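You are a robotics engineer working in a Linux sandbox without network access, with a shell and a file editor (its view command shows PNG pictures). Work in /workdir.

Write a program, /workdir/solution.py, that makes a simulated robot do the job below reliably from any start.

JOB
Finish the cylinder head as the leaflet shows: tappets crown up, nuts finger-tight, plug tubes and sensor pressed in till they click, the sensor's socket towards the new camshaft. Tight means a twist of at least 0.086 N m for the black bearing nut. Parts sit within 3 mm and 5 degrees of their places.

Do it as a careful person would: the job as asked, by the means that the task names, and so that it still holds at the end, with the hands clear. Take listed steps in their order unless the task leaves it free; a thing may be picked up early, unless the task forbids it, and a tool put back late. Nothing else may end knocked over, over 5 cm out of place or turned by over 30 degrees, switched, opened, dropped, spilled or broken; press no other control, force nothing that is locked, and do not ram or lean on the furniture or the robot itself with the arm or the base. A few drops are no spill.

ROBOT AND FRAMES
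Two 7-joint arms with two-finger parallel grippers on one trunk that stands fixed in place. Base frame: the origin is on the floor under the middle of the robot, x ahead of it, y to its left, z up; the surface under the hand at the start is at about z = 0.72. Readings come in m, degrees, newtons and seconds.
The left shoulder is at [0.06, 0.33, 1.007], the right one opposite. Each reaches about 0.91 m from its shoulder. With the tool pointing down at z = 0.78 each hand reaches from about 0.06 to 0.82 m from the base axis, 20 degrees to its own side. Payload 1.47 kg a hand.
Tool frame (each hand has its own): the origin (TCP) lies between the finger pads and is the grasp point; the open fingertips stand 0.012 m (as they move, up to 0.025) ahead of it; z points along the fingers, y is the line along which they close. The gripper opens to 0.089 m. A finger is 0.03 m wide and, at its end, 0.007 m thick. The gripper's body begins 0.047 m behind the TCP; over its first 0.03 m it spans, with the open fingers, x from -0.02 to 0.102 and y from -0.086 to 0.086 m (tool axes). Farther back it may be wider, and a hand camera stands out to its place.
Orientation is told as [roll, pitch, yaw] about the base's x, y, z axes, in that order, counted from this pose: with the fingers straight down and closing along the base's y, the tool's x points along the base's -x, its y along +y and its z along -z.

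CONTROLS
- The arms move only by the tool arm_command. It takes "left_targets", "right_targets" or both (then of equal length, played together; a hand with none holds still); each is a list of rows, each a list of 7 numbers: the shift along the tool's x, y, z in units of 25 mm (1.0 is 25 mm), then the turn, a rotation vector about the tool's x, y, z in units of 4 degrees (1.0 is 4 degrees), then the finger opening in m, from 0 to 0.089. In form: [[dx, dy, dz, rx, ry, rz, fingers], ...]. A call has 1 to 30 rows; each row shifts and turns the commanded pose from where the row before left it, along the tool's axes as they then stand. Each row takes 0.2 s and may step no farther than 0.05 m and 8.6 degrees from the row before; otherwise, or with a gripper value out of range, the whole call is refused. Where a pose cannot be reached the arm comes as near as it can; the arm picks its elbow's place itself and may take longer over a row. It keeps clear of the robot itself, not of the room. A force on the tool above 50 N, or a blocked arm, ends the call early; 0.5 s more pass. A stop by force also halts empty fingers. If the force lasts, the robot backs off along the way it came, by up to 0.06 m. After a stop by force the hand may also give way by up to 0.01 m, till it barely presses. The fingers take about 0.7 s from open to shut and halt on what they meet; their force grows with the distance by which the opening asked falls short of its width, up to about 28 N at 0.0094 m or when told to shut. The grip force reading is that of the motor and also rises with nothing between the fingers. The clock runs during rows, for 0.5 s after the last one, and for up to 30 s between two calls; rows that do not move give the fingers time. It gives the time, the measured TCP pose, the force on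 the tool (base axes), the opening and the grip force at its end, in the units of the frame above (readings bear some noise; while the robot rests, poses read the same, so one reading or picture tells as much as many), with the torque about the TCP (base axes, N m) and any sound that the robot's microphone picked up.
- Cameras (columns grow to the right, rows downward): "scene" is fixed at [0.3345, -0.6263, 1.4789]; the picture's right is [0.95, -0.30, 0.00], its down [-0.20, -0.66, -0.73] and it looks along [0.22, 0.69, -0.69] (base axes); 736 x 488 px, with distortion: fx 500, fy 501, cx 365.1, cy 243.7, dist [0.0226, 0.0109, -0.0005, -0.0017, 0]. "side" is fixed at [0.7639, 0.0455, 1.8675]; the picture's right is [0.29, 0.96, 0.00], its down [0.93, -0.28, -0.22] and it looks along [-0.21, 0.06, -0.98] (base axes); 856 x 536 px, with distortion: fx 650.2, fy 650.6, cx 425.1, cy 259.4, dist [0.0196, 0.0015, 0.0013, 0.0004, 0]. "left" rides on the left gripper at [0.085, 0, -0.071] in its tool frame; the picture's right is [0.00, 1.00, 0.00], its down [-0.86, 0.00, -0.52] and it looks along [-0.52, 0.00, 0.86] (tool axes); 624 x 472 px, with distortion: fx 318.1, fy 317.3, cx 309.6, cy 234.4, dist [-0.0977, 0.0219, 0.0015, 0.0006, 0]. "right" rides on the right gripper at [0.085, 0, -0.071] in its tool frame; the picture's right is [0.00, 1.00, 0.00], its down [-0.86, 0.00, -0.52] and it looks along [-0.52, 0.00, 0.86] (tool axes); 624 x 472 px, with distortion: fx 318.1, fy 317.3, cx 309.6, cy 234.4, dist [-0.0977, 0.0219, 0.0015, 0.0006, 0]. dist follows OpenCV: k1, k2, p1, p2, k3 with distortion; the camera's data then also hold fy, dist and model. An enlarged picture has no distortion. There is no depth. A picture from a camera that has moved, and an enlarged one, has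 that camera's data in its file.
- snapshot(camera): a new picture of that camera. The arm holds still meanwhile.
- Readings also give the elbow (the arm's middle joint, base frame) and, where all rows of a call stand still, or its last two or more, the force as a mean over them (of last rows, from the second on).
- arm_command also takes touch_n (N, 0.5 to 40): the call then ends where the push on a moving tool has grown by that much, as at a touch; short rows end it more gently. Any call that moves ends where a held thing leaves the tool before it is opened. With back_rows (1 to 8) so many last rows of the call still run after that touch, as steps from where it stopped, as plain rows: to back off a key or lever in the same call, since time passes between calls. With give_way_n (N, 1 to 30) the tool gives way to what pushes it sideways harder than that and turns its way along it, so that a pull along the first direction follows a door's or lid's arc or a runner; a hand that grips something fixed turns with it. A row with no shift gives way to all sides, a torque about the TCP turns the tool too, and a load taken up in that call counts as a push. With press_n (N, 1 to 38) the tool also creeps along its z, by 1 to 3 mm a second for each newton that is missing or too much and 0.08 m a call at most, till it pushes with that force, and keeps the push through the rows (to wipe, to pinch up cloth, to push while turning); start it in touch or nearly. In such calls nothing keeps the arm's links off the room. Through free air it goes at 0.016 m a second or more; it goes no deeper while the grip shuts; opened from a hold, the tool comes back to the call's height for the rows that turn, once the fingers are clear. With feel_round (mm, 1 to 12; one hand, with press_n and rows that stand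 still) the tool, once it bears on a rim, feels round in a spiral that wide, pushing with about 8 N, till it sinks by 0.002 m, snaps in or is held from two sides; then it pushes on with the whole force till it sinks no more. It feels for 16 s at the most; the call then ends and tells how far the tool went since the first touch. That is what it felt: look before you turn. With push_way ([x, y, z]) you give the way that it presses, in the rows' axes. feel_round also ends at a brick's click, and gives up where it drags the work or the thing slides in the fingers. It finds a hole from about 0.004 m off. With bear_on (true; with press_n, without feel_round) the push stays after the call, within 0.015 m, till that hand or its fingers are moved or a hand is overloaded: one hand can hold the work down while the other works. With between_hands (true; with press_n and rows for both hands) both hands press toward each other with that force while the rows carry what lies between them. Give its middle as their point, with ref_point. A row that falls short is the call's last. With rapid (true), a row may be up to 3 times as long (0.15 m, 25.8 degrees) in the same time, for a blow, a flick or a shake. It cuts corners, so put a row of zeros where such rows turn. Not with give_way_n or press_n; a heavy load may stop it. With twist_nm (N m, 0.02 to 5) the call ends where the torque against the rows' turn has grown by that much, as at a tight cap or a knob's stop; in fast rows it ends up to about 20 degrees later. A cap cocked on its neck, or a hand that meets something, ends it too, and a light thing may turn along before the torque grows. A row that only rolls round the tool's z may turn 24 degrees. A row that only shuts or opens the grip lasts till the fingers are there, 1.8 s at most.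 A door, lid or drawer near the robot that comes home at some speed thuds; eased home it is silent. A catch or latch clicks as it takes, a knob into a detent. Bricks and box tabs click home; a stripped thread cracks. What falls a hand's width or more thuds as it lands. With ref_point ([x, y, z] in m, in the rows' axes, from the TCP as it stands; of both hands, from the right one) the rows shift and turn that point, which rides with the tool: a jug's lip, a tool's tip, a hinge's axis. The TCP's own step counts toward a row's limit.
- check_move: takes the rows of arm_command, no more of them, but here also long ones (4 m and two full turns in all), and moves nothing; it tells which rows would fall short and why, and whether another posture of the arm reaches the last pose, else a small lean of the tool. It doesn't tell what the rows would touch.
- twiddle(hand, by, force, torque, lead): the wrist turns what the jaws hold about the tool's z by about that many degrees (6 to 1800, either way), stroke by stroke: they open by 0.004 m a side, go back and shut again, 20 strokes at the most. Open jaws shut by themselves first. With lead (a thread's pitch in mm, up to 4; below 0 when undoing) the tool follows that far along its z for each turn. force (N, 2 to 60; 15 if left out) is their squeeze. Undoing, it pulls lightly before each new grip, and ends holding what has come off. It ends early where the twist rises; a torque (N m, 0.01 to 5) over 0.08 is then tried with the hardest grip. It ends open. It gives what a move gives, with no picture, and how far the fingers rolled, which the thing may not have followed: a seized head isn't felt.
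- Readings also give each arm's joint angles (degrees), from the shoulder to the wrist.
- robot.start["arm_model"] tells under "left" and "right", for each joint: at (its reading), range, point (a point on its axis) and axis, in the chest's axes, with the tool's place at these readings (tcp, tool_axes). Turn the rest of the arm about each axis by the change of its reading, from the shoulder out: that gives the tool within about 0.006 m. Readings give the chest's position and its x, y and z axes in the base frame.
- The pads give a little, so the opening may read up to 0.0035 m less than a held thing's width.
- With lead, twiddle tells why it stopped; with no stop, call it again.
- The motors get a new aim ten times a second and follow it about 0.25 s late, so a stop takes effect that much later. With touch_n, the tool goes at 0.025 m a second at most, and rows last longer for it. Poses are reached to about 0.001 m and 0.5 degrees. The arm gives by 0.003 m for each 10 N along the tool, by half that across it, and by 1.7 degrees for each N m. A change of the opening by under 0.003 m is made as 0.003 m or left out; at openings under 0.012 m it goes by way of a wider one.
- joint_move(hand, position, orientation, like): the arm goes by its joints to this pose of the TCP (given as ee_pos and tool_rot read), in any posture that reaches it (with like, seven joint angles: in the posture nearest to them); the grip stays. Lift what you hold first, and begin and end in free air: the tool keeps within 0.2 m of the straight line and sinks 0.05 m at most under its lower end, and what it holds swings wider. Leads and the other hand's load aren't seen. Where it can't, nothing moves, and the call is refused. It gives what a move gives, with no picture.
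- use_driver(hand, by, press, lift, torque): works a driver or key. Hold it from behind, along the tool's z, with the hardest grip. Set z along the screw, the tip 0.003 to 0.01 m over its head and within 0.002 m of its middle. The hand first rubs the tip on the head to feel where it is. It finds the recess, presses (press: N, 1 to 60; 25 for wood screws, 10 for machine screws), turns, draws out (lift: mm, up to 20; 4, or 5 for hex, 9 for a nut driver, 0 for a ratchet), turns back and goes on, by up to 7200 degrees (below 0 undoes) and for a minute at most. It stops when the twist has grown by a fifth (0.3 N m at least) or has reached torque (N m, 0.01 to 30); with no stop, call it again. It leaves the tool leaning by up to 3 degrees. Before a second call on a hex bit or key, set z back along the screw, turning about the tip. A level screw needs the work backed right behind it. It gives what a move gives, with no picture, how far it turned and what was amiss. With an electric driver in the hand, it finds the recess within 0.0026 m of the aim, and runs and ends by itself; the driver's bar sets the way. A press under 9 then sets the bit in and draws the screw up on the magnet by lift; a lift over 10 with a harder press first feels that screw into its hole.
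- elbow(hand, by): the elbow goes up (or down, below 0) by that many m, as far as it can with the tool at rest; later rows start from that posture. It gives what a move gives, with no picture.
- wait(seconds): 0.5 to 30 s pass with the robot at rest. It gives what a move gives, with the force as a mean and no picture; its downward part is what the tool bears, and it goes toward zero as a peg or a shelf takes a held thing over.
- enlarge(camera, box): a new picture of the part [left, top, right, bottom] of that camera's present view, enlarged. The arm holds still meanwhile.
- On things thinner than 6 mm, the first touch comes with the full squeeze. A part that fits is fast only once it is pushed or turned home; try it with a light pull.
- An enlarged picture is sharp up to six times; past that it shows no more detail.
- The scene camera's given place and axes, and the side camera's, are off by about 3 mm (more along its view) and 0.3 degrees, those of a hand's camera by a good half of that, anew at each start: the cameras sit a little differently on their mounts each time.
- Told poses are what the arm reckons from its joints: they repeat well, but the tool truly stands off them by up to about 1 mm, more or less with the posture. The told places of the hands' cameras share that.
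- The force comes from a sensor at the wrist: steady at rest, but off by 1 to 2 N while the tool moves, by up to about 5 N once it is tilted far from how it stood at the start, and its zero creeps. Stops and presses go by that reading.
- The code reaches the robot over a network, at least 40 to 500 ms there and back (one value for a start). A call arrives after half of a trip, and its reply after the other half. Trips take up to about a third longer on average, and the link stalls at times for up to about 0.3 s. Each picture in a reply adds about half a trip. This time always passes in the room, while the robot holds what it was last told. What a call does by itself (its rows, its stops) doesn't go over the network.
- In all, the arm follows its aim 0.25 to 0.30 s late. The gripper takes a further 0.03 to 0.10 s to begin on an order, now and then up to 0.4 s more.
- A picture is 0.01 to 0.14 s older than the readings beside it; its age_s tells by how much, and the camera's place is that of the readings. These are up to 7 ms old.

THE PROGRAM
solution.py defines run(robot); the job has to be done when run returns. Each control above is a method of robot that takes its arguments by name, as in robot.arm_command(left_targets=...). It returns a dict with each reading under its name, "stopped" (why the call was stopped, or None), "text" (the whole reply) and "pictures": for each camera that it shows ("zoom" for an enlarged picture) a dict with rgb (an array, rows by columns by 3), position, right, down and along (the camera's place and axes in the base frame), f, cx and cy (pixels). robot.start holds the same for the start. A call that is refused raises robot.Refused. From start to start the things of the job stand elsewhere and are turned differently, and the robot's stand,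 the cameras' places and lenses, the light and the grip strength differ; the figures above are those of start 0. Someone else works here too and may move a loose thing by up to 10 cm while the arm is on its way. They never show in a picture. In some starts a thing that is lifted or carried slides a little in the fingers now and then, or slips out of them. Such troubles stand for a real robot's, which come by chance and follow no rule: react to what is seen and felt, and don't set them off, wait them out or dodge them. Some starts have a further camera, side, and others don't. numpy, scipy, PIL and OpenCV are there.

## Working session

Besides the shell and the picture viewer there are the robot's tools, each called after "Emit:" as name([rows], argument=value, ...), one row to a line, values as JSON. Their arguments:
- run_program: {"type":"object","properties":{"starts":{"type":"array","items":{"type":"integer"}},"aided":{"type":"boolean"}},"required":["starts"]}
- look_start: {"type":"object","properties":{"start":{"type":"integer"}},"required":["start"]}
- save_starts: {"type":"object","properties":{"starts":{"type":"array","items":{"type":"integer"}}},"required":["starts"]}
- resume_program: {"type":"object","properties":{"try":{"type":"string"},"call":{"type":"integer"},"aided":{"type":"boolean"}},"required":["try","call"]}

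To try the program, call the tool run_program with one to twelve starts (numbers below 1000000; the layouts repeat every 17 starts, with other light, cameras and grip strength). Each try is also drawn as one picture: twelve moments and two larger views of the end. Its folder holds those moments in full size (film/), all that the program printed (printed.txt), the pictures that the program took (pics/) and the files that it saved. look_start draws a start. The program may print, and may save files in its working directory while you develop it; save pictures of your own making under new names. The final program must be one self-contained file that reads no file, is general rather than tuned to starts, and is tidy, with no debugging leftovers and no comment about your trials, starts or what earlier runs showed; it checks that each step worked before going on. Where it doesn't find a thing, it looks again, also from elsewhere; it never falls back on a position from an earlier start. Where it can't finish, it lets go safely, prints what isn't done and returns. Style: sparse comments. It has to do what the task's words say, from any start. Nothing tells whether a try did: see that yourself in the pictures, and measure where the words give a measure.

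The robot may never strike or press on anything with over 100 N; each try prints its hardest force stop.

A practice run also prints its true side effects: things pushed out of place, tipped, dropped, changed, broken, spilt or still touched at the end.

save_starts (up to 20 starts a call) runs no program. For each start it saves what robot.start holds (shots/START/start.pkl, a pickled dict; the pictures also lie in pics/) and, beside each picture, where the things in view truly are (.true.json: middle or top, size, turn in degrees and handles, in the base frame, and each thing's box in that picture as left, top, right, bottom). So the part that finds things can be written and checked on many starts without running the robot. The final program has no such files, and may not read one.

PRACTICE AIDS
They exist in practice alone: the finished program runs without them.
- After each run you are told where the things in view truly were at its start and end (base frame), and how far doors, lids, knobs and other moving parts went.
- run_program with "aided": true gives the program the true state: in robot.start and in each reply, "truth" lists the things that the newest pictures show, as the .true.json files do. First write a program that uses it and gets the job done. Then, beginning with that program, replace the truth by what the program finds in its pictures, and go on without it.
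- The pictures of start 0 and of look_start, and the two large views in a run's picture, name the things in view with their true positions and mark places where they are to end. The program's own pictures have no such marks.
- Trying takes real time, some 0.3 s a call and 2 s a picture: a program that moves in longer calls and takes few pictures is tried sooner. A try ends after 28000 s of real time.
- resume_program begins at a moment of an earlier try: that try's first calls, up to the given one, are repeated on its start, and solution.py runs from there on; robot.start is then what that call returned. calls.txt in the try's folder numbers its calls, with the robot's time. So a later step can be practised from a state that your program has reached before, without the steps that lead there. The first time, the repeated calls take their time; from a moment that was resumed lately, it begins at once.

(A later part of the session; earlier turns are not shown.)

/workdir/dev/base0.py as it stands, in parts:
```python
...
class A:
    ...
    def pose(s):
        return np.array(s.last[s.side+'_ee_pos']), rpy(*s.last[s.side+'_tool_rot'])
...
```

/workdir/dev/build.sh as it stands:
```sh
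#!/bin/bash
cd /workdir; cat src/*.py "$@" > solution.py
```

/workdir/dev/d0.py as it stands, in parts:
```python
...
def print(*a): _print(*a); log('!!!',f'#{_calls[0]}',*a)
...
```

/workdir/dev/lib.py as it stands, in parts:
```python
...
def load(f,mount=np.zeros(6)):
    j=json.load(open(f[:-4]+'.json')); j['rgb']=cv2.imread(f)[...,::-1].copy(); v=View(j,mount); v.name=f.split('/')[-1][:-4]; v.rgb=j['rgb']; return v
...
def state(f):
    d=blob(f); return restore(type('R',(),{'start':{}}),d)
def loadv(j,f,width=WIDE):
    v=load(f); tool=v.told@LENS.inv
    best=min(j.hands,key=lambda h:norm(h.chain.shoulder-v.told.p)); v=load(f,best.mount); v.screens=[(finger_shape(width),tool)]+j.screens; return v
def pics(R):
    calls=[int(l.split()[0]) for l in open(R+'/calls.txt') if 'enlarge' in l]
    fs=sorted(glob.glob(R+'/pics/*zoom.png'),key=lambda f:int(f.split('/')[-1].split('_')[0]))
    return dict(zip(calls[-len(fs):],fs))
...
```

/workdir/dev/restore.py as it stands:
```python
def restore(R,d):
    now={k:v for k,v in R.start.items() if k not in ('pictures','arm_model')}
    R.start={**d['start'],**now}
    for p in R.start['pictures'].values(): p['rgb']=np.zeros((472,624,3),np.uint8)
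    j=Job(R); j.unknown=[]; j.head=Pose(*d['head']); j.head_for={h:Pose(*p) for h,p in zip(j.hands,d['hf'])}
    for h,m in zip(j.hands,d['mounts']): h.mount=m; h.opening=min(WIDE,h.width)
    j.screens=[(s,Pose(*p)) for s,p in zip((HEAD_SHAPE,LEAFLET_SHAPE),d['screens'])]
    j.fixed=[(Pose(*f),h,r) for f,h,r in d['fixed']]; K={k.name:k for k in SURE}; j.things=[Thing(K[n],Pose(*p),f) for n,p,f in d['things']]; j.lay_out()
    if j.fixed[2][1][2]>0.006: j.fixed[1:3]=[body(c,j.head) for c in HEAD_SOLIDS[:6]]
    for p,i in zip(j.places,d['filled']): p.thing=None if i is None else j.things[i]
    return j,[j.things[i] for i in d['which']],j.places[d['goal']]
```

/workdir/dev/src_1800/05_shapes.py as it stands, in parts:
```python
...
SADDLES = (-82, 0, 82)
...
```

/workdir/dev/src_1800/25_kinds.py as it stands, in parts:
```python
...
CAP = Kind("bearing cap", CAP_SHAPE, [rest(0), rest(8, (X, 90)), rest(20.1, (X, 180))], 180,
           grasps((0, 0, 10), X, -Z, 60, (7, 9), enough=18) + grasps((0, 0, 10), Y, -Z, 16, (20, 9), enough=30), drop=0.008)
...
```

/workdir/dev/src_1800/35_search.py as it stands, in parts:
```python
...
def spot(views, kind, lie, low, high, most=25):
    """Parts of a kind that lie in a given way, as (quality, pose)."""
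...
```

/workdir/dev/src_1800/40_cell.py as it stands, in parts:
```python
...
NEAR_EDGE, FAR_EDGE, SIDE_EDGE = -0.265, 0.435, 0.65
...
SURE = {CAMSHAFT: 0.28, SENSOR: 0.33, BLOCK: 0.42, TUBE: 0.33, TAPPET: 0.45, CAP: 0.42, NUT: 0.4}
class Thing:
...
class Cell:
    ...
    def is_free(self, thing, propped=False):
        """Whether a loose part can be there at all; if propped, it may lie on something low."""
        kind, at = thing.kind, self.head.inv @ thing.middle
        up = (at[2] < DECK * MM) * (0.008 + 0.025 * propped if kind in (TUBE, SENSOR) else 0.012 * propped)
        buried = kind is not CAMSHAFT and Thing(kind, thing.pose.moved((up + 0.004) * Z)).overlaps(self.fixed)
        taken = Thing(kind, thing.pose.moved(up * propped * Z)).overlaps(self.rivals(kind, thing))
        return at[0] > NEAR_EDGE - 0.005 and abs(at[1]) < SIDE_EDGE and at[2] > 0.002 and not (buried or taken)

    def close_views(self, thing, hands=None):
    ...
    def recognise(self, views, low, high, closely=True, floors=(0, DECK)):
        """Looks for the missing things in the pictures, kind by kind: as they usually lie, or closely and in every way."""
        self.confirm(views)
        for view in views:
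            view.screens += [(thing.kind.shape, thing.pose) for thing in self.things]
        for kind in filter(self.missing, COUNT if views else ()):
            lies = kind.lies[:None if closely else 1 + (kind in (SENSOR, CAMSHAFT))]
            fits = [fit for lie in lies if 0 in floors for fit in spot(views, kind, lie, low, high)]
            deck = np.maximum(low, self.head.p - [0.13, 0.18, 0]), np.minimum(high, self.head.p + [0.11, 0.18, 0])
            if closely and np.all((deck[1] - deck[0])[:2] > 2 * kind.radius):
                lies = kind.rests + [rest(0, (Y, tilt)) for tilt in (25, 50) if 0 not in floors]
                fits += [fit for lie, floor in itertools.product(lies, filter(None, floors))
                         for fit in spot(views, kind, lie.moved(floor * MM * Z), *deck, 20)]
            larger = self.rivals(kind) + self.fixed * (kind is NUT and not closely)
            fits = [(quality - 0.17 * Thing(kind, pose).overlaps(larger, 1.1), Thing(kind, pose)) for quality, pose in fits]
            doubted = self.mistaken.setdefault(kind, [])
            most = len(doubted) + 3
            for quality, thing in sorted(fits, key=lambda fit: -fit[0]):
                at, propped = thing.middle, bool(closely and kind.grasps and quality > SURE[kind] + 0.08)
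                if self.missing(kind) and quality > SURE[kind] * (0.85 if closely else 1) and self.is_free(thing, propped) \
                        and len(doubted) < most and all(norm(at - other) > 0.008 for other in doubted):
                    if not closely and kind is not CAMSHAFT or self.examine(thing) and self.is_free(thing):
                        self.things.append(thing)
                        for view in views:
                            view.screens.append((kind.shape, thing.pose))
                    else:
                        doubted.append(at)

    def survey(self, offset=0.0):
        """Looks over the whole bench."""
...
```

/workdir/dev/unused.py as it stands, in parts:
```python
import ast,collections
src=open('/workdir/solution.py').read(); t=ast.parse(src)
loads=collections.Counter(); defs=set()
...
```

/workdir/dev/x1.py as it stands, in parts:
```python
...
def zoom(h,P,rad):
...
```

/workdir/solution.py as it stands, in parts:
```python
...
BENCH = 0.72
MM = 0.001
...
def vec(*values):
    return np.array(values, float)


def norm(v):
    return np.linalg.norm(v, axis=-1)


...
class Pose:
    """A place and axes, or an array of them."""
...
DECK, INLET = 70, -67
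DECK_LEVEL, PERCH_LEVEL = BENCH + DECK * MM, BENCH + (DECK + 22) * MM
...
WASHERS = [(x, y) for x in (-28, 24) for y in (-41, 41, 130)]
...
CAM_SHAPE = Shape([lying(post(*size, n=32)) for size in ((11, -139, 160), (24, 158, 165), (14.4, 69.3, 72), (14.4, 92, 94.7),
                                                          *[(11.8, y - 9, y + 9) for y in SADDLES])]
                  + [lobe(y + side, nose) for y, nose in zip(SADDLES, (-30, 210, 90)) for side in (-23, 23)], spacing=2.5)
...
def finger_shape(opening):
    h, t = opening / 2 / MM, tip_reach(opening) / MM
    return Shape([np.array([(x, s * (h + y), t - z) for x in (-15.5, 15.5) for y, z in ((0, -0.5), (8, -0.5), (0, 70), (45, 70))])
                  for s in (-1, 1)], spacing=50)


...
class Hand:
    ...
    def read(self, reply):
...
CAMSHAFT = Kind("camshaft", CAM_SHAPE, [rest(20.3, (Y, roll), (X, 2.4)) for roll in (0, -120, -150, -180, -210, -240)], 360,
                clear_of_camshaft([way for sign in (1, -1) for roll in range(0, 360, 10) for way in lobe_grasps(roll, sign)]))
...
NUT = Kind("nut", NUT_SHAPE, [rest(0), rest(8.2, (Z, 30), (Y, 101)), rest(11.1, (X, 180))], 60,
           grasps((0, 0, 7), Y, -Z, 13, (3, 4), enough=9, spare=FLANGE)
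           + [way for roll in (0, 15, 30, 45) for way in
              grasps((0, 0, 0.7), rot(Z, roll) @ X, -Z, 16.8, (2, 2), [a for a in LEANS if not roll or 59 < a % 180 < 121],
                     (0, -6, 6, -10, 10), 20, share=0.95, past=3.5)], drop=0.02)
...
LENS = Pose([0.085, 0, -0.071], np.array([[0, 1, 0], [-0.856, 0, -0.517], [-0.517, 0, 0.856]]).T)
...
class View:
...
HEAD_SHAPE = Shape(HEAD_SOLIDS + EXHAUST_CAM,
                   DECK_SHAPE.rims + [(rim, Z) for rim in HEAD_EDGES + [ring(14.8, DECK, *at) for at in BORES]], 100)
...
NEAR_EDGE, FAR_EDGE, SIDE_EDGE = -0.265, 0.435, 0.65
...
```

View /tmp/m.png

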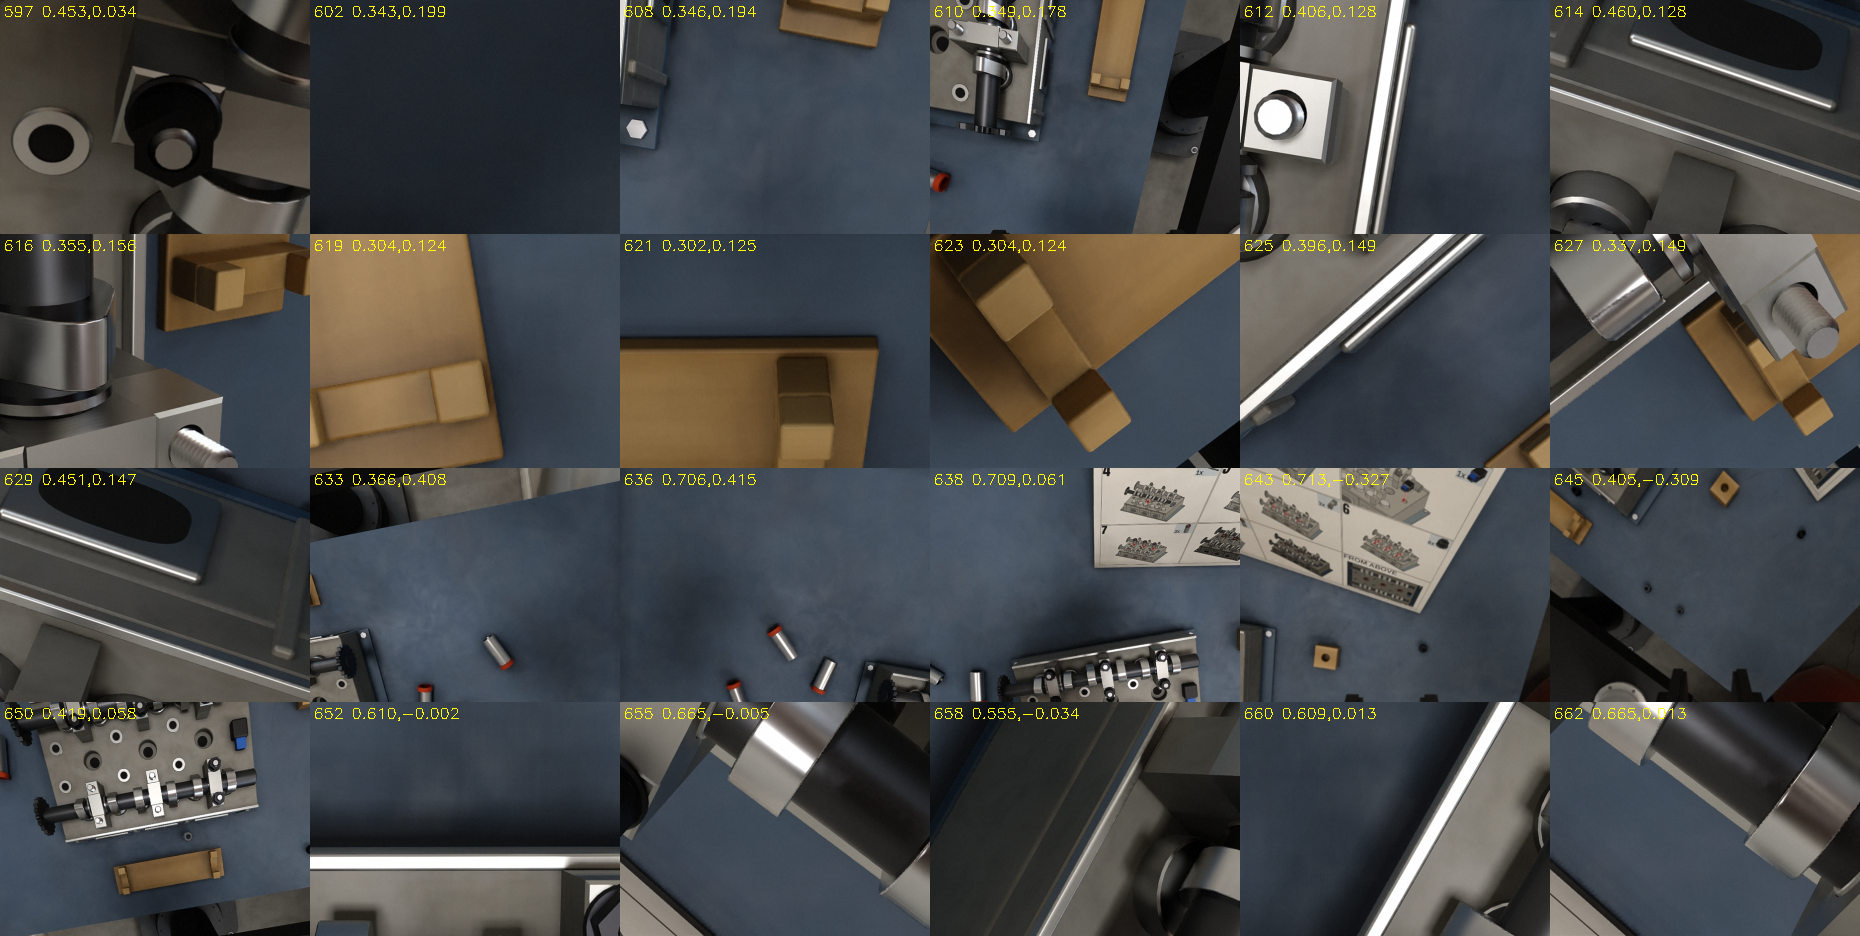

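```bash
cd /workdir && rm -f /tmp/m.png; python3 - <<'E'
import glob,re,json,os,cv2,numpy as np
d='/workdir/runs/049_start133'
fs=sorted(glob.glob(d+'/pics/*zoom.png'),key=lambda f:int(re.match(r'\d+',os.path.basename(f))[0]))
calls=[l.split() for l in open(d+'/calls.txt')]
en=[int(c[0]) for c in calls if c[3]=='enlarge']
k0=en.index(662)+1
ims=[]
for k in range(k0,min(k0+40,len(fs))):
    f=fs[k]; j=json.load(open(f[:-4]+'.json')); g=lambda n:np.array(j[n])
    ray=g('along')+(312-j['cx'])/j['f']*g('right')+(236-j['cy'])/j['f']*g('down'); P=g('position')+ray*(0.725-g('position')[2])/ray[2]
    a=cv2.resize(cv2.imread(f),(236,178),interpolation=cv2.INTER_AREA); cv2.putText(a,f'{en[k]} {P[0]:.3f},{P[1]:.3f}',(3,14),0,.48,(0,255,255),1); ims.append(a)
while len(ims)%8: ims.append(ims[0]*0)
cv2.imwrite('/tmp/m.png',np.vstack([np.hstack(ims[i:i+8]) for i in range(0,len(ims),8)]))
E
cat src/35_search.py | sed -n 60,112p; sed -n 1,140p src/30_view.py
```

```text
        tops = (best > least) & (best == cv2.dilate(best, np.ones((int(apart / self.cell) | 1,) * 2)))
        return [(self.grid[tops][i], which[tops][i]) for i in np.argsort(-best[tops])]


def search(views, shape, lie, yaws, low, high, level, cell=MM, colour=None, most=25):
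    """Likely poses of a shape that lies in a given way; level is the height of its clearest edges."""
    floor = (lie @ np.vstack(shape.solids or [Z]))[:, 2].min() + 0.04 * (lie.p[2] > PERCH_LEVEL)
    plan = Plan(views, low, high, level, cell, max(BENCH, floor))
    maps, tint = plan.edges(), plan.where(colour[0]) if colour else None
    middle = plan.grid.mean((0, 1))
    eye = views[0].pose.p if len(views) == 1 else middle + 0.5 * Z
    poses = [Pose([*middle[:2], lie.p[2]], rot(Z, yaw) @ lie.R) for yaw in yaws]

    def flat(points):
        return eye + (points - eye) * (level - eye[2]) / (points - eye)[:, 2:] - middle

    def score(pose):
        points, tangents = [a[::1 + len(a) // 110] for a in shape.outline(pose, eye)]
        offsets = flat(pose @ points)
        ways = np.round(heading(flat(pose @ (points + 1e-4 * tangents)) - offsets) / 22.5 + 4).astype(int) % 8
        fit = plan.gather([maps[k] for k in ways], offsets)
        return fit * (plan.gather(itertools.repeat(tint), flat(pose @ (colour[1] * MM))) > 0.3) if colour else fit

    return [Pose([*at[:2], lie.p[2]], poses[k].R) for at, k in plan.peaks(map(score, poses), 0.25, 8 * cell)[:most]]


def right_way_round(views, pose):
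    """A tappet's pose, turned end for end if its dark hollow is seen at the other end."""
    votes = 0
    for view, (z, sign) in itertools.product(views, ((0, -1), (24, 1))):
        facing = sign * pose.R[:, 2] @ unit(view.pose.p - pose.p)
        inner, *rim = [np.median(view.colours(pose @ (ring(r, z) * MM)).sum(1)) for r in (9.7, 11.9, 12.4, 12.9)]
        votes += (facing > 0.3) * facing * sign * np.clip(inner / max(rim) - 0.55, -0.3, 0.3)
    return pose if votes >= 0 else pose @ Pose(24 * MM * Z, rot(X, 180))


def spot(views, kind, lie, low, high, most=25):
    """Parts of a kind that lie in a given way, as (quality, pose)."""
    top = (lie @ np.vstack(kind.shape.solids))[:, 2].max()
    upright = abs(lie.R[2, 2]) > 0.99
    period = (kind.period or 1) if upright else 360
    level = top if upright and kind is not CAMSHAFT else (lie @ kind.middle)[2]
    cell = 2 * MM if kind is CAMSHAFT else MM
    yaws = np.arange(0, period, np.degrees(3 * cell / kind.radius))
    found = []
    for pose in search(views, kind.shape, lie, yaws, low, high, level, cell, kind.colour, most):
        near = [view for view in views if view.shows(pose @ kind.middle, -kind.radius * view.focal[0])]
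        fits = [refine(group, kind.shape, pose, TUMBLE if lie.p[2] > PERCH_LEVEL else SLIDE)
                for group in ([near] if kind is CAMSHAFT else [[view] for view in near])]
        pose, quality = max(fits, key=lambda fit: fit[1], default=(pose, 0))
        if kind.looks_right(near, pose):
            found.append((quality, pose))
    return found


# ---------------------------------------------------------------- cameras

LENS = Pose([0.085, 0, -0.071], np.array([[0, 1, 0], [-0.856, 0, -0.517], [-0.517, 0, 0.856]]).T)
SIGHT = rot(Y, -17) @ Z


def freedoms(shifts, turns, axes=np.eye(3)):
    """The ways in which a pose may be off, and roughly how far (mm, degrees)."""
    rows = np.diag(np.r_[np.multiply(shifts, MM), np.radians(turns)]) @ np.kron(np.eye(2), axes.T)
    return rows[norm(rows) > 0]


SLIDE, TUMBLE = freedoms((5, 5, 0), (0, 0, 12)), freedoms((5, 5, 5), (12, 12, 12))
STRAY = 0.0005  # the arm's own error, which differs from posture to posture


def sample(image, uv):
    uv = uv.astype(np.float32)
    return cv2.remap(image, uv[..., 0], uv[..., 1], cv2.INTER_LINEAR, borderMode=cv2.BORDER_REPLICATE)


class View:
    def __init__(self, picture, mount=np.zeros(6), screens=()):
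        u, _, vt = np.linalg.svd(np.array([picture["right"], picture["down"], picture["along"]]).T)
        self.told = Pose(picture["position"], u @ vt)
        self.pose = self.told @ Pose().varied(mount)
        self.focal = vec(picture["f"], picture.get("fy", picture["f"]))
        self.centre = vec(picture["cx"], picture["cy"]) - 0.5
        self.bend = picture.get("dist", np.zeros(5))
        self.image = cv2.GaussianBlur(picture["rgb"].astype(np.float32), (0, 0), 0.7)
        self.size = vec(*self.image.shape[1::-1])
        self.screens = list(screens)

    def project(self, points, pose=None):
        q = (pose or self.pose).inv @ points
        xy = q[..., :2] / np.maximum(q[..., 2:], 1e-3)
        r2 = np.minimum((xy ** 2).sum(-1, keepdims=True), 4)
        return xy * (1 + self.bend[0] * r2 + self.bend[1] * r2 ** 2) * self.focal + self.centre

    def shows(self, points, border=2):
        uv = self.project(points)
        return np.all((uv > border) & (uv < self.size - 1 - border), axis=-1)

    def colours(self, points):
        return sample(self.image, self.project(points)[None])[0]


class Edges:
    """The picture's edges near an outline: for each point, their offsets along its normal and their strengths."""

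    def __init__(self, view, shape, pose, reach):
        points, tangents = shape.outline(pose, view.pose.p, view.screens)
        shown = view.shows(pose @ points, 4)
        self.view, self.points = view, points[shown]
        self.share = shown.sum() / max(1, len(shape.outline(pose, view.pose.p)[0]))
        self.uv = view.project(pose @ self.points)
        self.scale = view.focal[0] / norm(pose.p - view.pose.p)
        along = unit(view.project(pose @ (self.points + 1e-4 * tangents[shown])) - self.uv)
        self.normals = along[:, ::-1] * [1, -1]
        steps = np.arange(-np.ceil(reach * self.scale) - 4, np.ceil(reach * self.scale) + 5)
        self.offsets, self.strengths = np.zeros((2, len(self.uv), len(steps) - 4))
        if len(self.uv):
            line = self.uv[:, None] + steps[:, None] * self.normals[:, None]
            wide = np.clip(0.0004 * self.scale, 1, 3)
            tones = np.array([sample(view.image, line + k * wide * along[:, None]) for k in (-1, -0.5, 0, 0.5, 1)])
            mean = tones.mean(0)
            across = norm(mean[:, 2:] - mean[:, :-2])
            aslant = norm(tones[4] - tones[0])[:, 1:-1] / wide
            contrast = (np.maximum(across - aslant - 1.5, 0) / (norm(mean[:, 1:-1]) + 25))[:, 1:-1]
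            before, peak, after = across[:, :-2], across[:, 1:-1], across[:, 2:]
            self.offsets = steps[2:-2] + 0.5 * (after - before) / np.maximum(2 * peak - before - after, 1e-3)
            self.strengths = ((peak > before) & (peak >= after)) * contrast ** 2 / (contrast ** 2 + 0.05 ** 2)

    def shift(self, pose, camera):
        return ((self.view.project(pose @ self.points, camera) - self.uv) * self.normals).sum(1)

    def pull(self, shift, blur):
        """Each point's way to the edges within the blur (in pixels), and how much it counts."""
        ways = self.offsets - shift[:, None]
        weights = self.strengths * np.exp(-0.5 * (ways / blur) ** 2)
        total = weights.sum(1)
        return (weights * ways).sum(1) / (total + 1e-9), total / (total + 0.3), weights.max(1)


def adjust(views, shape, model, count, reach, whole=True):
    """Fits the numbers x of model(x, view) -> (the shape's pose, the camera's pose). Gives x and the fit's quality."""
    x = np.zeros(count)
    for wide in (reach, reach / 3, reach / 6):
        found = []
        for view in views:
            pose, view.pose = model(x, view)
            found.append(Edges(view, shape, pose, 2 * wide))
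        found, base = [edges for edges in found if len(edges.uv) > 5], x
        if not found:
            return x, 0.0
        slopes = [np.array([e.shift(*model(x + 1e-3 * step, e.view)) / 1e-3 for step in np.eye(count)]).T for e in found]
        for blur in np.geomspace(wide, wide / 3, 8):
            normal, right = np.eye(count), -x
            for edges, J in zip(found, slopes):
                ways, weights, _ = edges.pull(J @ (x - base), max(blur * edges.scale, 0.8))
                normal, right = normal + J.T * weights @ J / 4, right + J.T @ (weights * ways) / 4
            x = x + np.linalg.solve(normal, right)
    matched = [e.pull(J @ (x - base), max(0.00025 * e.scale, 1.0))[2] for e, J in zip(found, slopes)]
    shown = 2 * sum(e.share for e in found) if whole else sum(map(len, matched)) / 40
    return x, float(np.concatenate(matched).mean() * min(1, shown))


def refine(views, shape, pose, free=SLIDE, reach=0.003, whole=True, eased=False):
    """The pose near the given one at which the outline lies on the pictures' edges, and the share that does.
    In an eased fit each camera may stray a little from its told place."""
    count, cameras = len(free), {view: view.pose for view in views}

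    def model(x, view):
        stray = x[count:].reshape(-1, 3)[views.index(view)] * [STRAY, STRAY, 5 * STRAY] if eased else np.zeros(3)
        return pose.varied(x[:count] @ free), cameras[view].moved(cameras[view].R @ stray)
    x, quality = adjust(views, shape, model, count + 3 * len(views) * eased, reach, whole)
    for view in views:
        view.pose = cameras[view]
    return pose.varied(x[:count] @ free), quality


def enlarged(hand, points, screens=()):
    """An enlarged picture from the hand's camera that takes in the points."""
    lens = hand.lens
    uv = lens.project(points, hand.pose @ LENS)
    low, high = np.clip([uv.min(0), uv.max(0)], 0, lens.size)
    half = np.clip(((high - low) / lens.size).max(), 1 / 6, 1) * lens.size / 2
    middle = np.clip((low + high) / 2, half, lens.size - half)
    reply = hand.robot.enlarge(camera=hand.side, box=np.r_[middle - half, middle + half].astype(int).tolist())
    view = View(reply["pictures"]["zoom"], hand.mount)
    view.image *= hand.gains
    hand.drift = hand.pose.p - (view.told @ LENS.inv).p
    view.screens = [(finger_shape(hand.width), hand.pose.moved(-hand.drift)), *screens]
    return view


def around(point, radius):
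    return point + radius * np.vstack([np.eye(3), -np.eye(3)])
```

View /tmp/m.png

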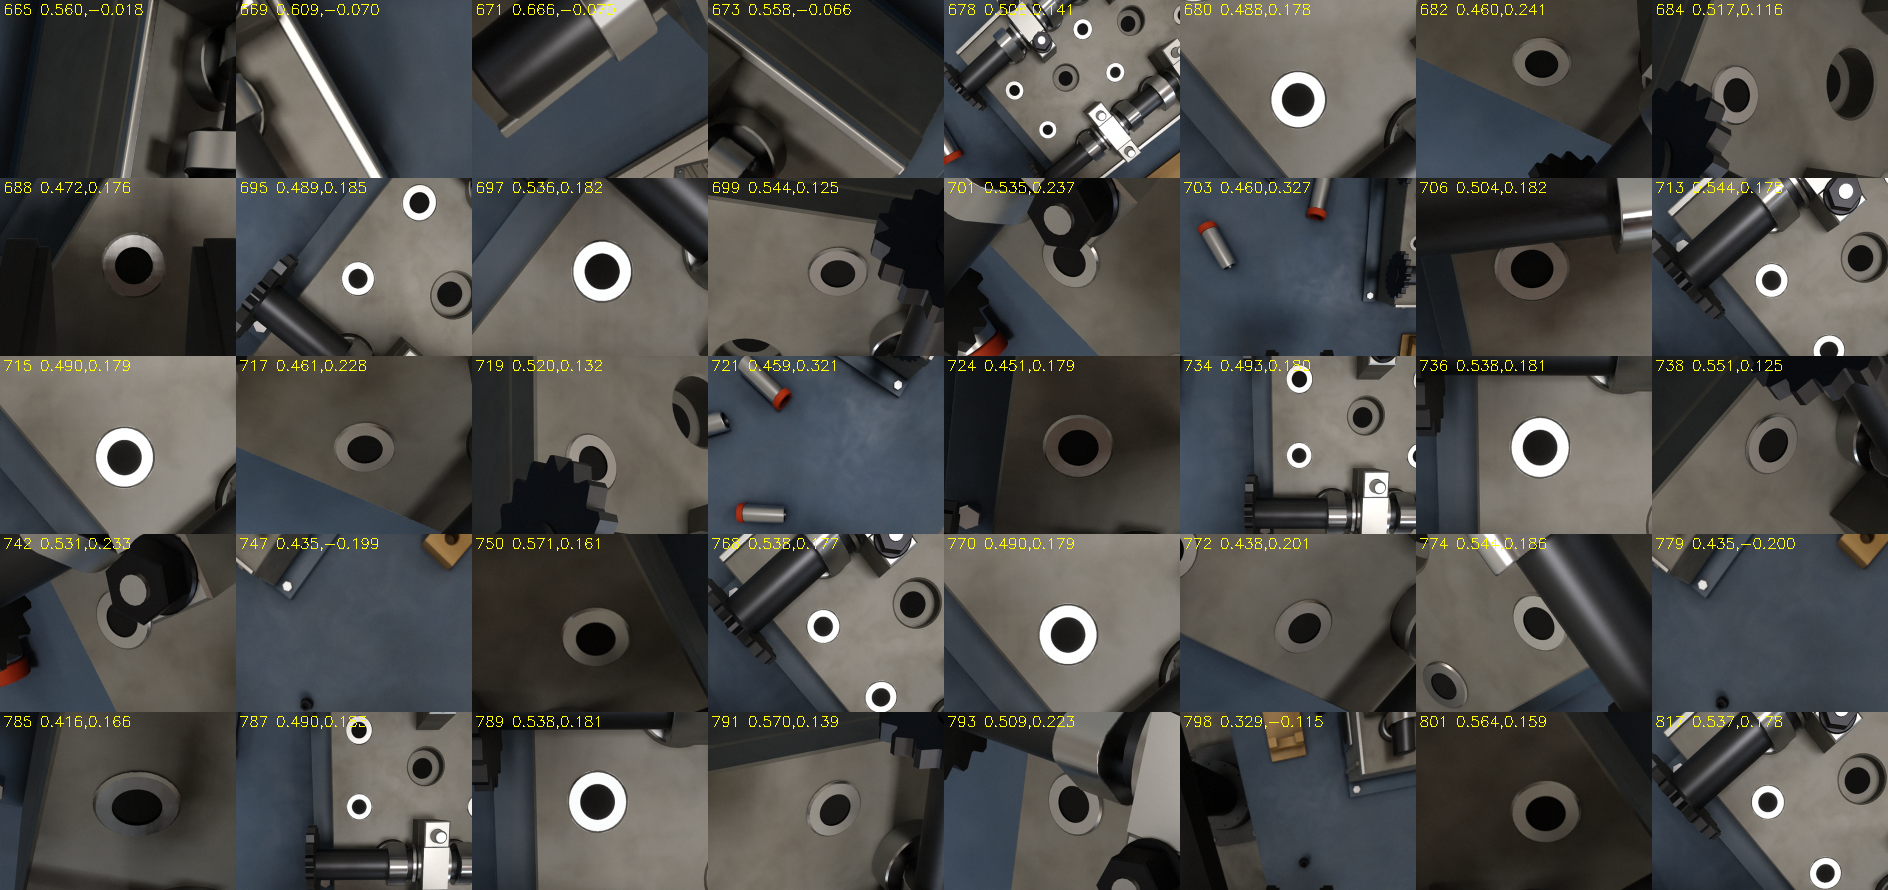

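```bash
cd /workdir && cat > dev/a.py <<'E'
import glob,re,json,os,sys,time
exec(open('/workdir/solution.py').read())
d='/workdir/runs/049_start133'
fs=sorted(glob.glob(d+'/pics/*zoom.png'),key=lambda f:int(re.match(r'\d+',os.path.basename(f))[0]))
calls=[l.split() for l in open(d+'/calls.txt')]
en=[int(c[0]) for c in calls if c[3]=='enlarge']
head=Pose([.515,.048,BENCH])
def view(c):
    f=fs[en.index(c)]; j=json.load(open(f[:-4]+'.json')); j['rgb']=cv2.imread(f)[...,::-1]
    v=View(j); v.screens=[(finger_shape(.07),v.told@LENS.inv),(HEAD_SHAPE,head)]; return v
print(en[:24])
first=[c for c in en[:24] if abs(view(c).pose.p[2]-1.22)<0.02][-6:]
for name,cs,extra in (('first',first,[(CAM_SHAPE,Pose([.327,.048,.75]))]),('later',(633,636,638,643,645,650),[(CAM_SHAPE,head@Pose(vec(INLET,0,95.3)*MM))])):
    views=[view(c) for c in cs]
    for v in views: v.screens+=extra
    low,high=head.p+[NEAR_EDGE-.015,-.6,0],head.p+[.36,.6,0]
    for i,lie in enumerate(NUT.lies[:1 if name=='first' else 3]):
        r=sorted(spot(views,NUT,lie,low,high),key=lambda f:-f[0])
        print(name,cs if not i else i,[(round(q,2),(p.p[:2]*1000).round().astype(int).tolist()) for q,p in r if p.p[0]<.70 or name=='first'][:12])
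ims=[cv2.resize(cv2.imread(fs[en.index(c)]),None,fx=1.5,fy=1.5,interpolation=cv2.INTER_CUBIC) for c in (first[-1],650)]
cv2.imwrite('/tmp/m.png',np.hstack(ims))
E
rm -f /tmp/m.png; time python3 dev/a.py; sed -n 1,58p src/35_search.py
```

```text
[5, 7, 9, 11, 13, 16, 18, 23, 25, 28, 30, 33, 37, 40, 42, 47, 49, 54, 56, 58, 62, 71, 82, 83]
first [37, 40, 42, 47, 49, 54] [(0.76, [535, -165]), (0.75, [535, -165]), (0.7, [624, -158]), (0.69, [380, 5]), (0.66, [611, -399]), (0.59, [623, -163]), (0.56, [639, 26]), (0.53, [586, -355]), (0.52, [624, -15]), (0.52, [398, -253]), (0.51, [562, -221]), (0.45, [404, -208])]
later (633, 636, 638, 643, 645, 650) [(0.69, [610, -399]), (0.67, [379, 5]), (0.58, [379, 1]), (0.56, [318, -217]), (0.55, [327, -302]), (0.5, [562, -221]), (0.49, [341, 134]), (0.42, [302, -27]), (0.41, [692, -337]), (0.39, [584, 288]), (0.39, [539, 290]), (0.36, [302, 134])]
later 1 [(0.56, [493, 464]), (0.48, [695, -360]), (0.48, [594, 290]), (0.47, [522, 294]), (0.47, [590, 362]), (0.45, [547, 283]), (0.43, [537, 285]), (0.41, [515, 465]), (0.41, [688, -367]), (0.4, [582, 275]), (0.39, [537, 308]), (0.39, [555, 295])]
later 2 [(0.73, [612, -397]), (0.68, [379, 6]), (0.62, [328, -302]), (0.56, [320, -219]), (0.54, [342, 132]), (0.46, [564, -223]), (0.46, [693, -337]), (0.43, [379, -5]), (0.42, [540, 308]), (0.4, [586, 287]), (0.39, [586, 368]), (0.36, [537, 293])]


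# ---------------------------------------------------------------- searching the bench

class Plan:
    """Pictures redrawn on a level rectangle, without the known things that stand above the floor."""

    def __init__(self, views, low, high, height, cell=MM, floor=BENCH):
        self.low, self.cell, self.height = np.array(low[:2]), cell, height
        xs, ys = np.meshgrid(*[np.arange(low[k], high[k], cell) for k in (0, 1)], indexing="ij")
        self.grid = np.stack([xs, ys, np.full_like(xs, height)], -1)
        self.layers = []
        for view in views:
            uv = view.project(self.grid)
            open_to_view = np.zeros(view.image.shape[:2], np.uint8)
            open_to_view[4:-4, 4:-4] = 1
            for shape, pose in view.screens:
                for rim, _ in shape.rims:
                    cv2.polylines(open_to_view, [view.project(pose @ (rim * MM)).astype(np.int32)], False, 0,
                                  int(3 + 0.002 * view.focal[0] / norm(view.pose.p - pose.p)))
                for corners in shape.solids:
                    if (pose @ corners)[:, 2].max() > floor + 0.007:
                        cv2.fillConvexPoly(open_to_view, cv2.convexHull(view.project(pose @ corners).astype(np.int32)), 0)
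            blur = 0.5 * cell * view.focal[0] / (view.pose.p[2] - height)
            self.layers.append((sample(cv2.GaussianBlur(view.image, (0, 0), blur), uv), sample(open_to_view, uv) > 0))

    def where(self, test):
        return np.any([test(image) & seen for image, seen in self.layers], axis=0).astype(np.float32)

    def edges(self):
        """How clear an edge each cell has, for eight directions of its normal."""
        maps = np.zeros((8, *self.grid.shape[:2]), np.float32)
        for image, seen in self.layers:
            if seen.any():
                part = tuple(slice(i.min(), i.max() + 1) for i in np.nonzero(seen))
                gx, gy = [cv2.Sobel(image[part], -1, dx, 1 - dx, scale=0.25) for dx in (0, 1)]
                slopes = [norm(gx * np.cos(a) + gy * np.sin(a)) for a in np.arange(8, dtype=np.float32) * np.pi / 8]
                level = norm(image[part]) + 25
                for k in range(8):
                    contrast = np.maximum(slopes[k] - 1.3 * slopes[k - 4] - 1.5, 0) / level * seen[part]
                    maps[k][part] = np.maximum(maps[k][part], contrast ** 2 / (contrast ** 2 + 0.08 ** 2))
        return maps

    def gather(self, maps, offsets):
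        """For each cell, the mean of the maps at these offsets from it."""
        total = np.zeros(self.grid.shape[:2], np.float32)
        for image, step in zip(maps, np.round(offsets[:, :2] / self.cell).astype(int)):
            if np.all(np.abs(step) < total.shape):
                to, source = [tuple(slice(max(0, s * d), n + min(0, s * d)) for d, n in zip(step, total.shape))
                              for s in (-1, 1)]
                total[to] += image[source]
        return total / len(offsets)

    def peaks(self, scores, least, apart):
        """The best places of a series of score maps, best first, each with the number of its map."""
        best, which = np.zeros(self.grid.shape[:2], np.float32), np.zeros(self.grid.shape[:2], int)
        for k, score in enumerate(scores):
            which[score > best] = k
real	0m20.045s
user	0m19.643s
sys	0m0.696s
```

View /tmp/m.png

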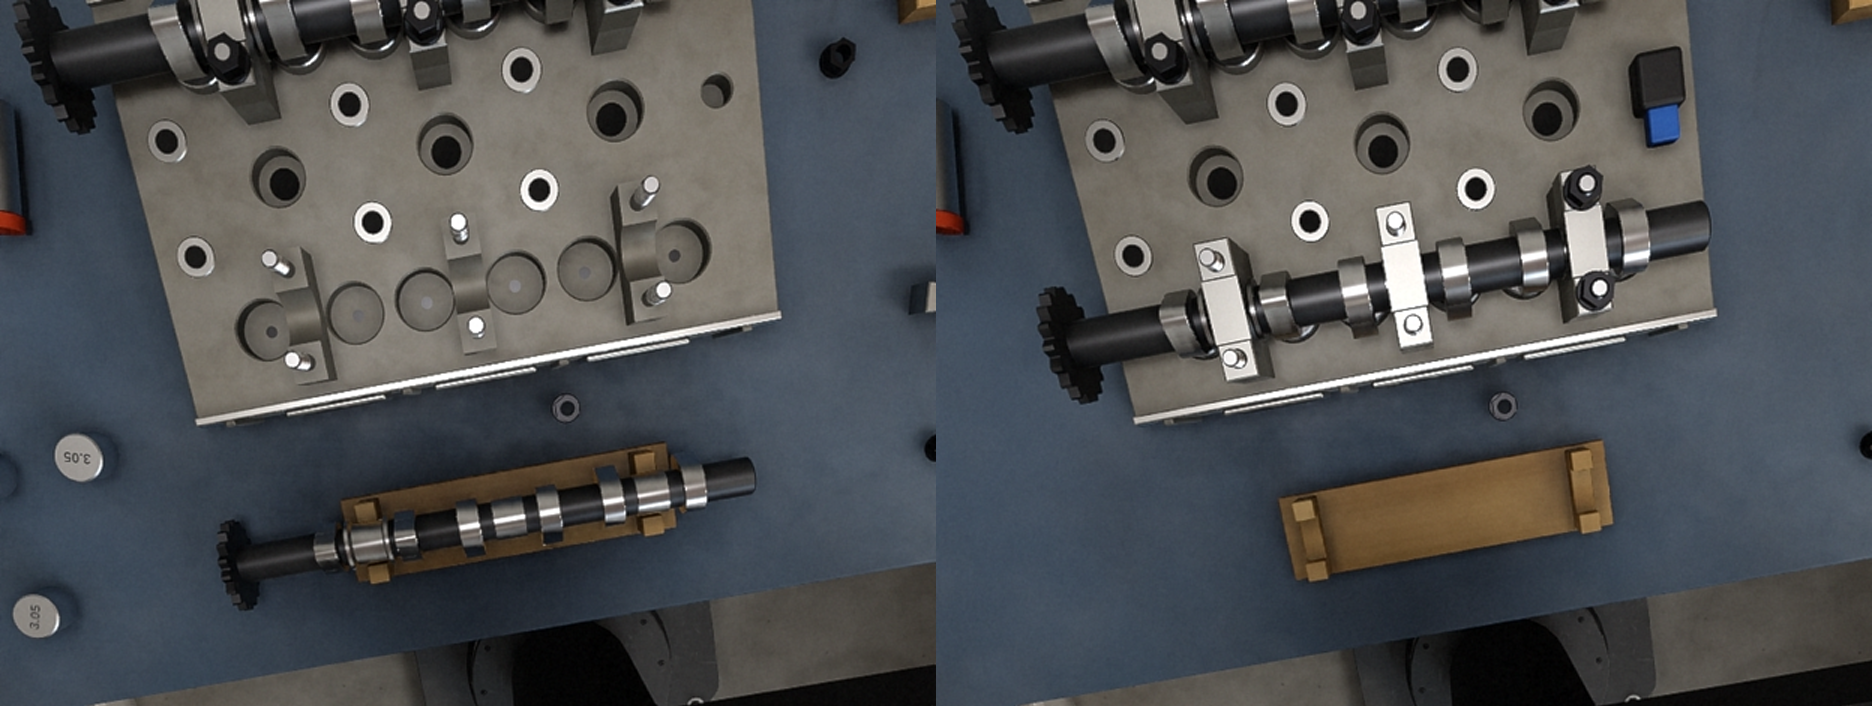

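```bash
cd /workdir/dev && grep -n "def state" -A22 lib.py | head -40; ls ../runs/041_start99/state*.pkl | sed 's/.*state//;s/.pkl//' | tr '\n' ' '; ls -d ../runs/0*_start{31,48,65,82,99} 2>/dev/null
```

```text
35:def state(f):
36-    d=blob(f); return restore(type('R',(),{'start':{}}),d)
37-def loadv(j,f,width=WIDE):
38-    v=load(f); tool=v.told@LENS.inv
39-    best=min(j.hands,key=lambda h:norm(h.chain.shoulder-v.told.p)); v=load(f,best.mount); v.screens=[(finger_shape(width),tool)]+j.screens; return v
40-def pics(R):
41-    calls=[int(l.split()[0]) for l in open(R+'/calls.txt') if 'enlarge' in l]
42-    fs=sorted(glob.glob(R+'/pics/*zoom.png'),key=lambda f:int(f.split('/')[-1].split('_')[0]))
43-    return dict(zip(calls[-len(fs):],fs))
44-def exam(f):
45-    d=pickle.load(open(f,'rb')); vs=[]
46-    for x in d['views']:
47-        v=View.__new__(View); v.__dict__.update(x); v.image=x['image'].astype(np.float32); v.told=Pose(*x['told']); v.pose=Pose(*x['pose'])
48-        v.screens=[(_shape(s),Pose(p,R)) for s,p,R in x['screens']]; v.rgb=v.image.astype(np.uint8); v.name=f[-8:-4]; vs.append(v)
49-    return {k.name:k for k in COUNT}[d['kind']],vs,Pose(*d['start']),Pose(*d['pose'])
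50-def _shape(s):
51-    return HEAD_SHAPE if len(s)==len(HEAD_SHAPE.solids) else Shape(s,spacing=100)
00_0062 01_0100 02_0135 03_0162 03_0181 04_0211 04_0231 05_0263 06_0298 06_0332 06_0390 06_0421 06_0436 06_0456 06_0485 07_0513 07_0539 08_0568 08_0595 08_0613 09_0642 09_0783 11_0935 12_0988 12_1058 12_1085 13_1124 14_1168 15_1222 16_1270 16_1289 17_1331 17_1371 18_1411 18_1447 19_1487 19_1500 19_1517 19_1550 ../runs/033_start65
../runs/035_start65
../runs/038_start82
../runs/041_start99
```

```bash
cd /workdir/dev && cat > a.py <<'E'
from lib import *
import sys
R='/workdir/runs/049_start133'; PS=pics(R)
def setup():
    j=state('/workdir/runs/041_start99/state13_1124.pkl')
    for h in j.hands: h.mount=np.zeros(6)
    keep=[t for t in j.things if t.fitted or t.kind is not NUT]
    if sum(t.kind is CAP for t in keep if t.fitted)<3:
        keep=[t for t in keep if t.kind is not CAP]+[Thing(CAP,j.head@Pose(vec(INLET,y,96)*MM),True) for y in SADDLES]
    j.things=keep; j.mistaken={}
    return j
j=setup(); print(j.head.p.round(4),[(t.kind.name[:3],t.fitted) for t in j.things if t.kind in (NUT,CAP)])
REAL=[(.380,.005),(.611,-.399),(.319,-.217),(.327,-.301)]
for miss in (2,3):
    j=setup()
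    j.things+=[Thing(NUT,Pose([*p,BENCH])) for i,p in enumerate(REAL) if i!=miss]
    j.confirm=lambda v:None
    seen=[]
    def ex(t): seen.append((t.middle*1000).round().astype(int).tolist()); return False
    j.examine=ex
    for rep in range(2):
        views=[loadv(j,PS[c],.07) for c in (633,636,638,643,645,650)]
        j.recognise(views,j.head.p+[NEAR_EDGE-.015,-.6,0],j.head.p+[.36,.6,0])
    print(miss,seen)
E
time python3 a.py
```

```text
Traceback (most recent call last):
  File "/workdir/dev/a.py", line 12, in <module>
    j=setup(); print(j.head.p.round(4),[(t.kind.name[:3],t.fitted) for t in j.things if t.kind in (NUT,CAP)])
  File "/workdir/dev/a.py", line 6, in setup
    for h in j.hands: h.mount=np.zeros(6)
             ^^^^^^^
AttributeError: 'tuple' object has no attribute 'hands'

real	0m4.183s
user	0m4.304s
sys	0m0.068s
```

```bash
cd /workdir/dev && sed -i "s/j=state('\/workdir\/runs\/041_start99\/state13_1124.pkl')/j=state('\/workdir\/runs\/041_start99\/state13_1124.pkl')[0]/" a.py && time python3 a.py
```

```text
[0.52 0.05 0.72] [('nut', True), ('nut', True), ('bea', True), ('bea', True), ('bea', True)]
2 [[483, 90, 796], [608, 179, 797], [607, 108, 797], [607, -66, 797], [607, -10, 797], [607, 2, 797]]
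3 [[483, 90, 796], [608, 179, 797], [607, 108, 797], [607, -66, 797], [607, -10, 797], [607, 2, 797]]
real	1m30.132s
user	1m28.889s
sys	0m2.148s
```

```bash
cd /workdir && python3 - <<'E'
p='src/40_cell.py'; s=open(p).read()
def sub(a,b):
    global s
    assert s.count(a)==1,a; s=s.replace(a,b)
sub("""        return at[0] > NEAR_EDGE - 0.005 and abs(at[1]) < SIDE_EDGE and at[2] > 0.002 and not (buried or taken)
""","""        in_air = kind is not CAMSHAFT and at[2] > DECK * MM and not -0.111 < at[0] < 0.09
        washer = kind is NUT and norm(at[:2] - MM * np.array(WASHERS)).min() < 0.007
        on_bench = at[0] > NEAR_EDGE - 0.005 and abs(at[1]) < SIDE_EDGE and at[2] > 0.002
        return on_bench and not (buried or taken or in_air or washer)
""")
sub("""            doubted = self.mistaken.setdefault(kind, [])
            most = len(doubted) + 3
""","""            doubted, looks_left = self.mistaken.setdefault(kind, []), {"bench": 3, "deck": 3}
""")
sub("""                at, propped = thing.middle, bool(closely and kind.grasps and quality > SURE[kind] + 0.08)
""","""                at, propped = thing.middle, bool(closely and kind.grasps and quality > SURE[kind] + 0.08)
                level = "deck" if at[2] > DECK_LEVEL else "bench"
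""")
sub("and len(doubted) < most and all(","and looks_left[level] and all(")
sub("""                        doubted.append(at)
""","""                        doubted.append(at)
                        looks_left[level] -= 1
""")
open(p,'w').write(s)
E
dev/build.sh && diff dev/final_2115.py solution.py; cd dev && sed -i 's/for miss in (2,3):/for miss in map(int,sys.argv[1:]):/; s/for rep in range(2):/for rep in range(1):/' a.py && (python3 a.py 2 & python3 a.py 3; wait)
```

```text
1203c1203,1206
<         return at[0] > NEAR_EDGE - 0.005 and abs(at[1]) < SIDE_EDGE and at[2] > 0.002 and not (buried or taken)
---
>         in_air = kind is not CAMSHAFT and at[2] > DECK * MM and not -0.111 < at[0] < 0.09
>         washer = kind is NUT and norm(at[:2] - MM * np.array(WASHERS)).min() < 0.007
>         on_bench = at[0] > NEAR_EDGE - 0.005 and abs(at[1]) < SIDE_EDGE and at[2] > 0.002
>         return on_bench and not (buried or taken or in_air or washer)
1267,1268c1270
<             doubted = self.mistaken.setdefault(kind, [])
<             most = len(doubted) + 3
---
>             doubted, looks_left = self.mistaken.setdefault(kind, []), {"bench": 3, "deck": 3}
1270a1273
>                 level = "deck" if at[2] > DECK_LEVEL else "bench"
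1272c1275
<                         and len(doubted) < most and all(norm(at - other) > 0.008 for other in doubted):
---
>                         and looks_left[level] and all(norm(at - other) > 0.008 for other in doubted):
1278a1282
>                         looks_left[level] -= 1
[0.52 0.05 0.72] [('nut', True), ('nut', True), ('bea', True), ('bea', True), ('bea', True)]
2 [[433, 248, 726], [612, -397, 726], [318, -217, 726], [522, -30, 796], [505, 52, 796], [508, -30, 796]]
[0.52 0.05 0.72] [('nut', True), ('nut', True), ('bea', True), ('bea', True), ('bea', True)]
3 [[328, -302, 726], [433, 248, 726], [612, -397, 726], [522, -30, 796], [505, 52, 796], [508, -30, 796]]
```

```bash
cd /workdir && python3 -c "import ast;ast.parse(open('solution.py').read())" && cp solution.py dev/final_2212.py
```

```text
(no output)
```

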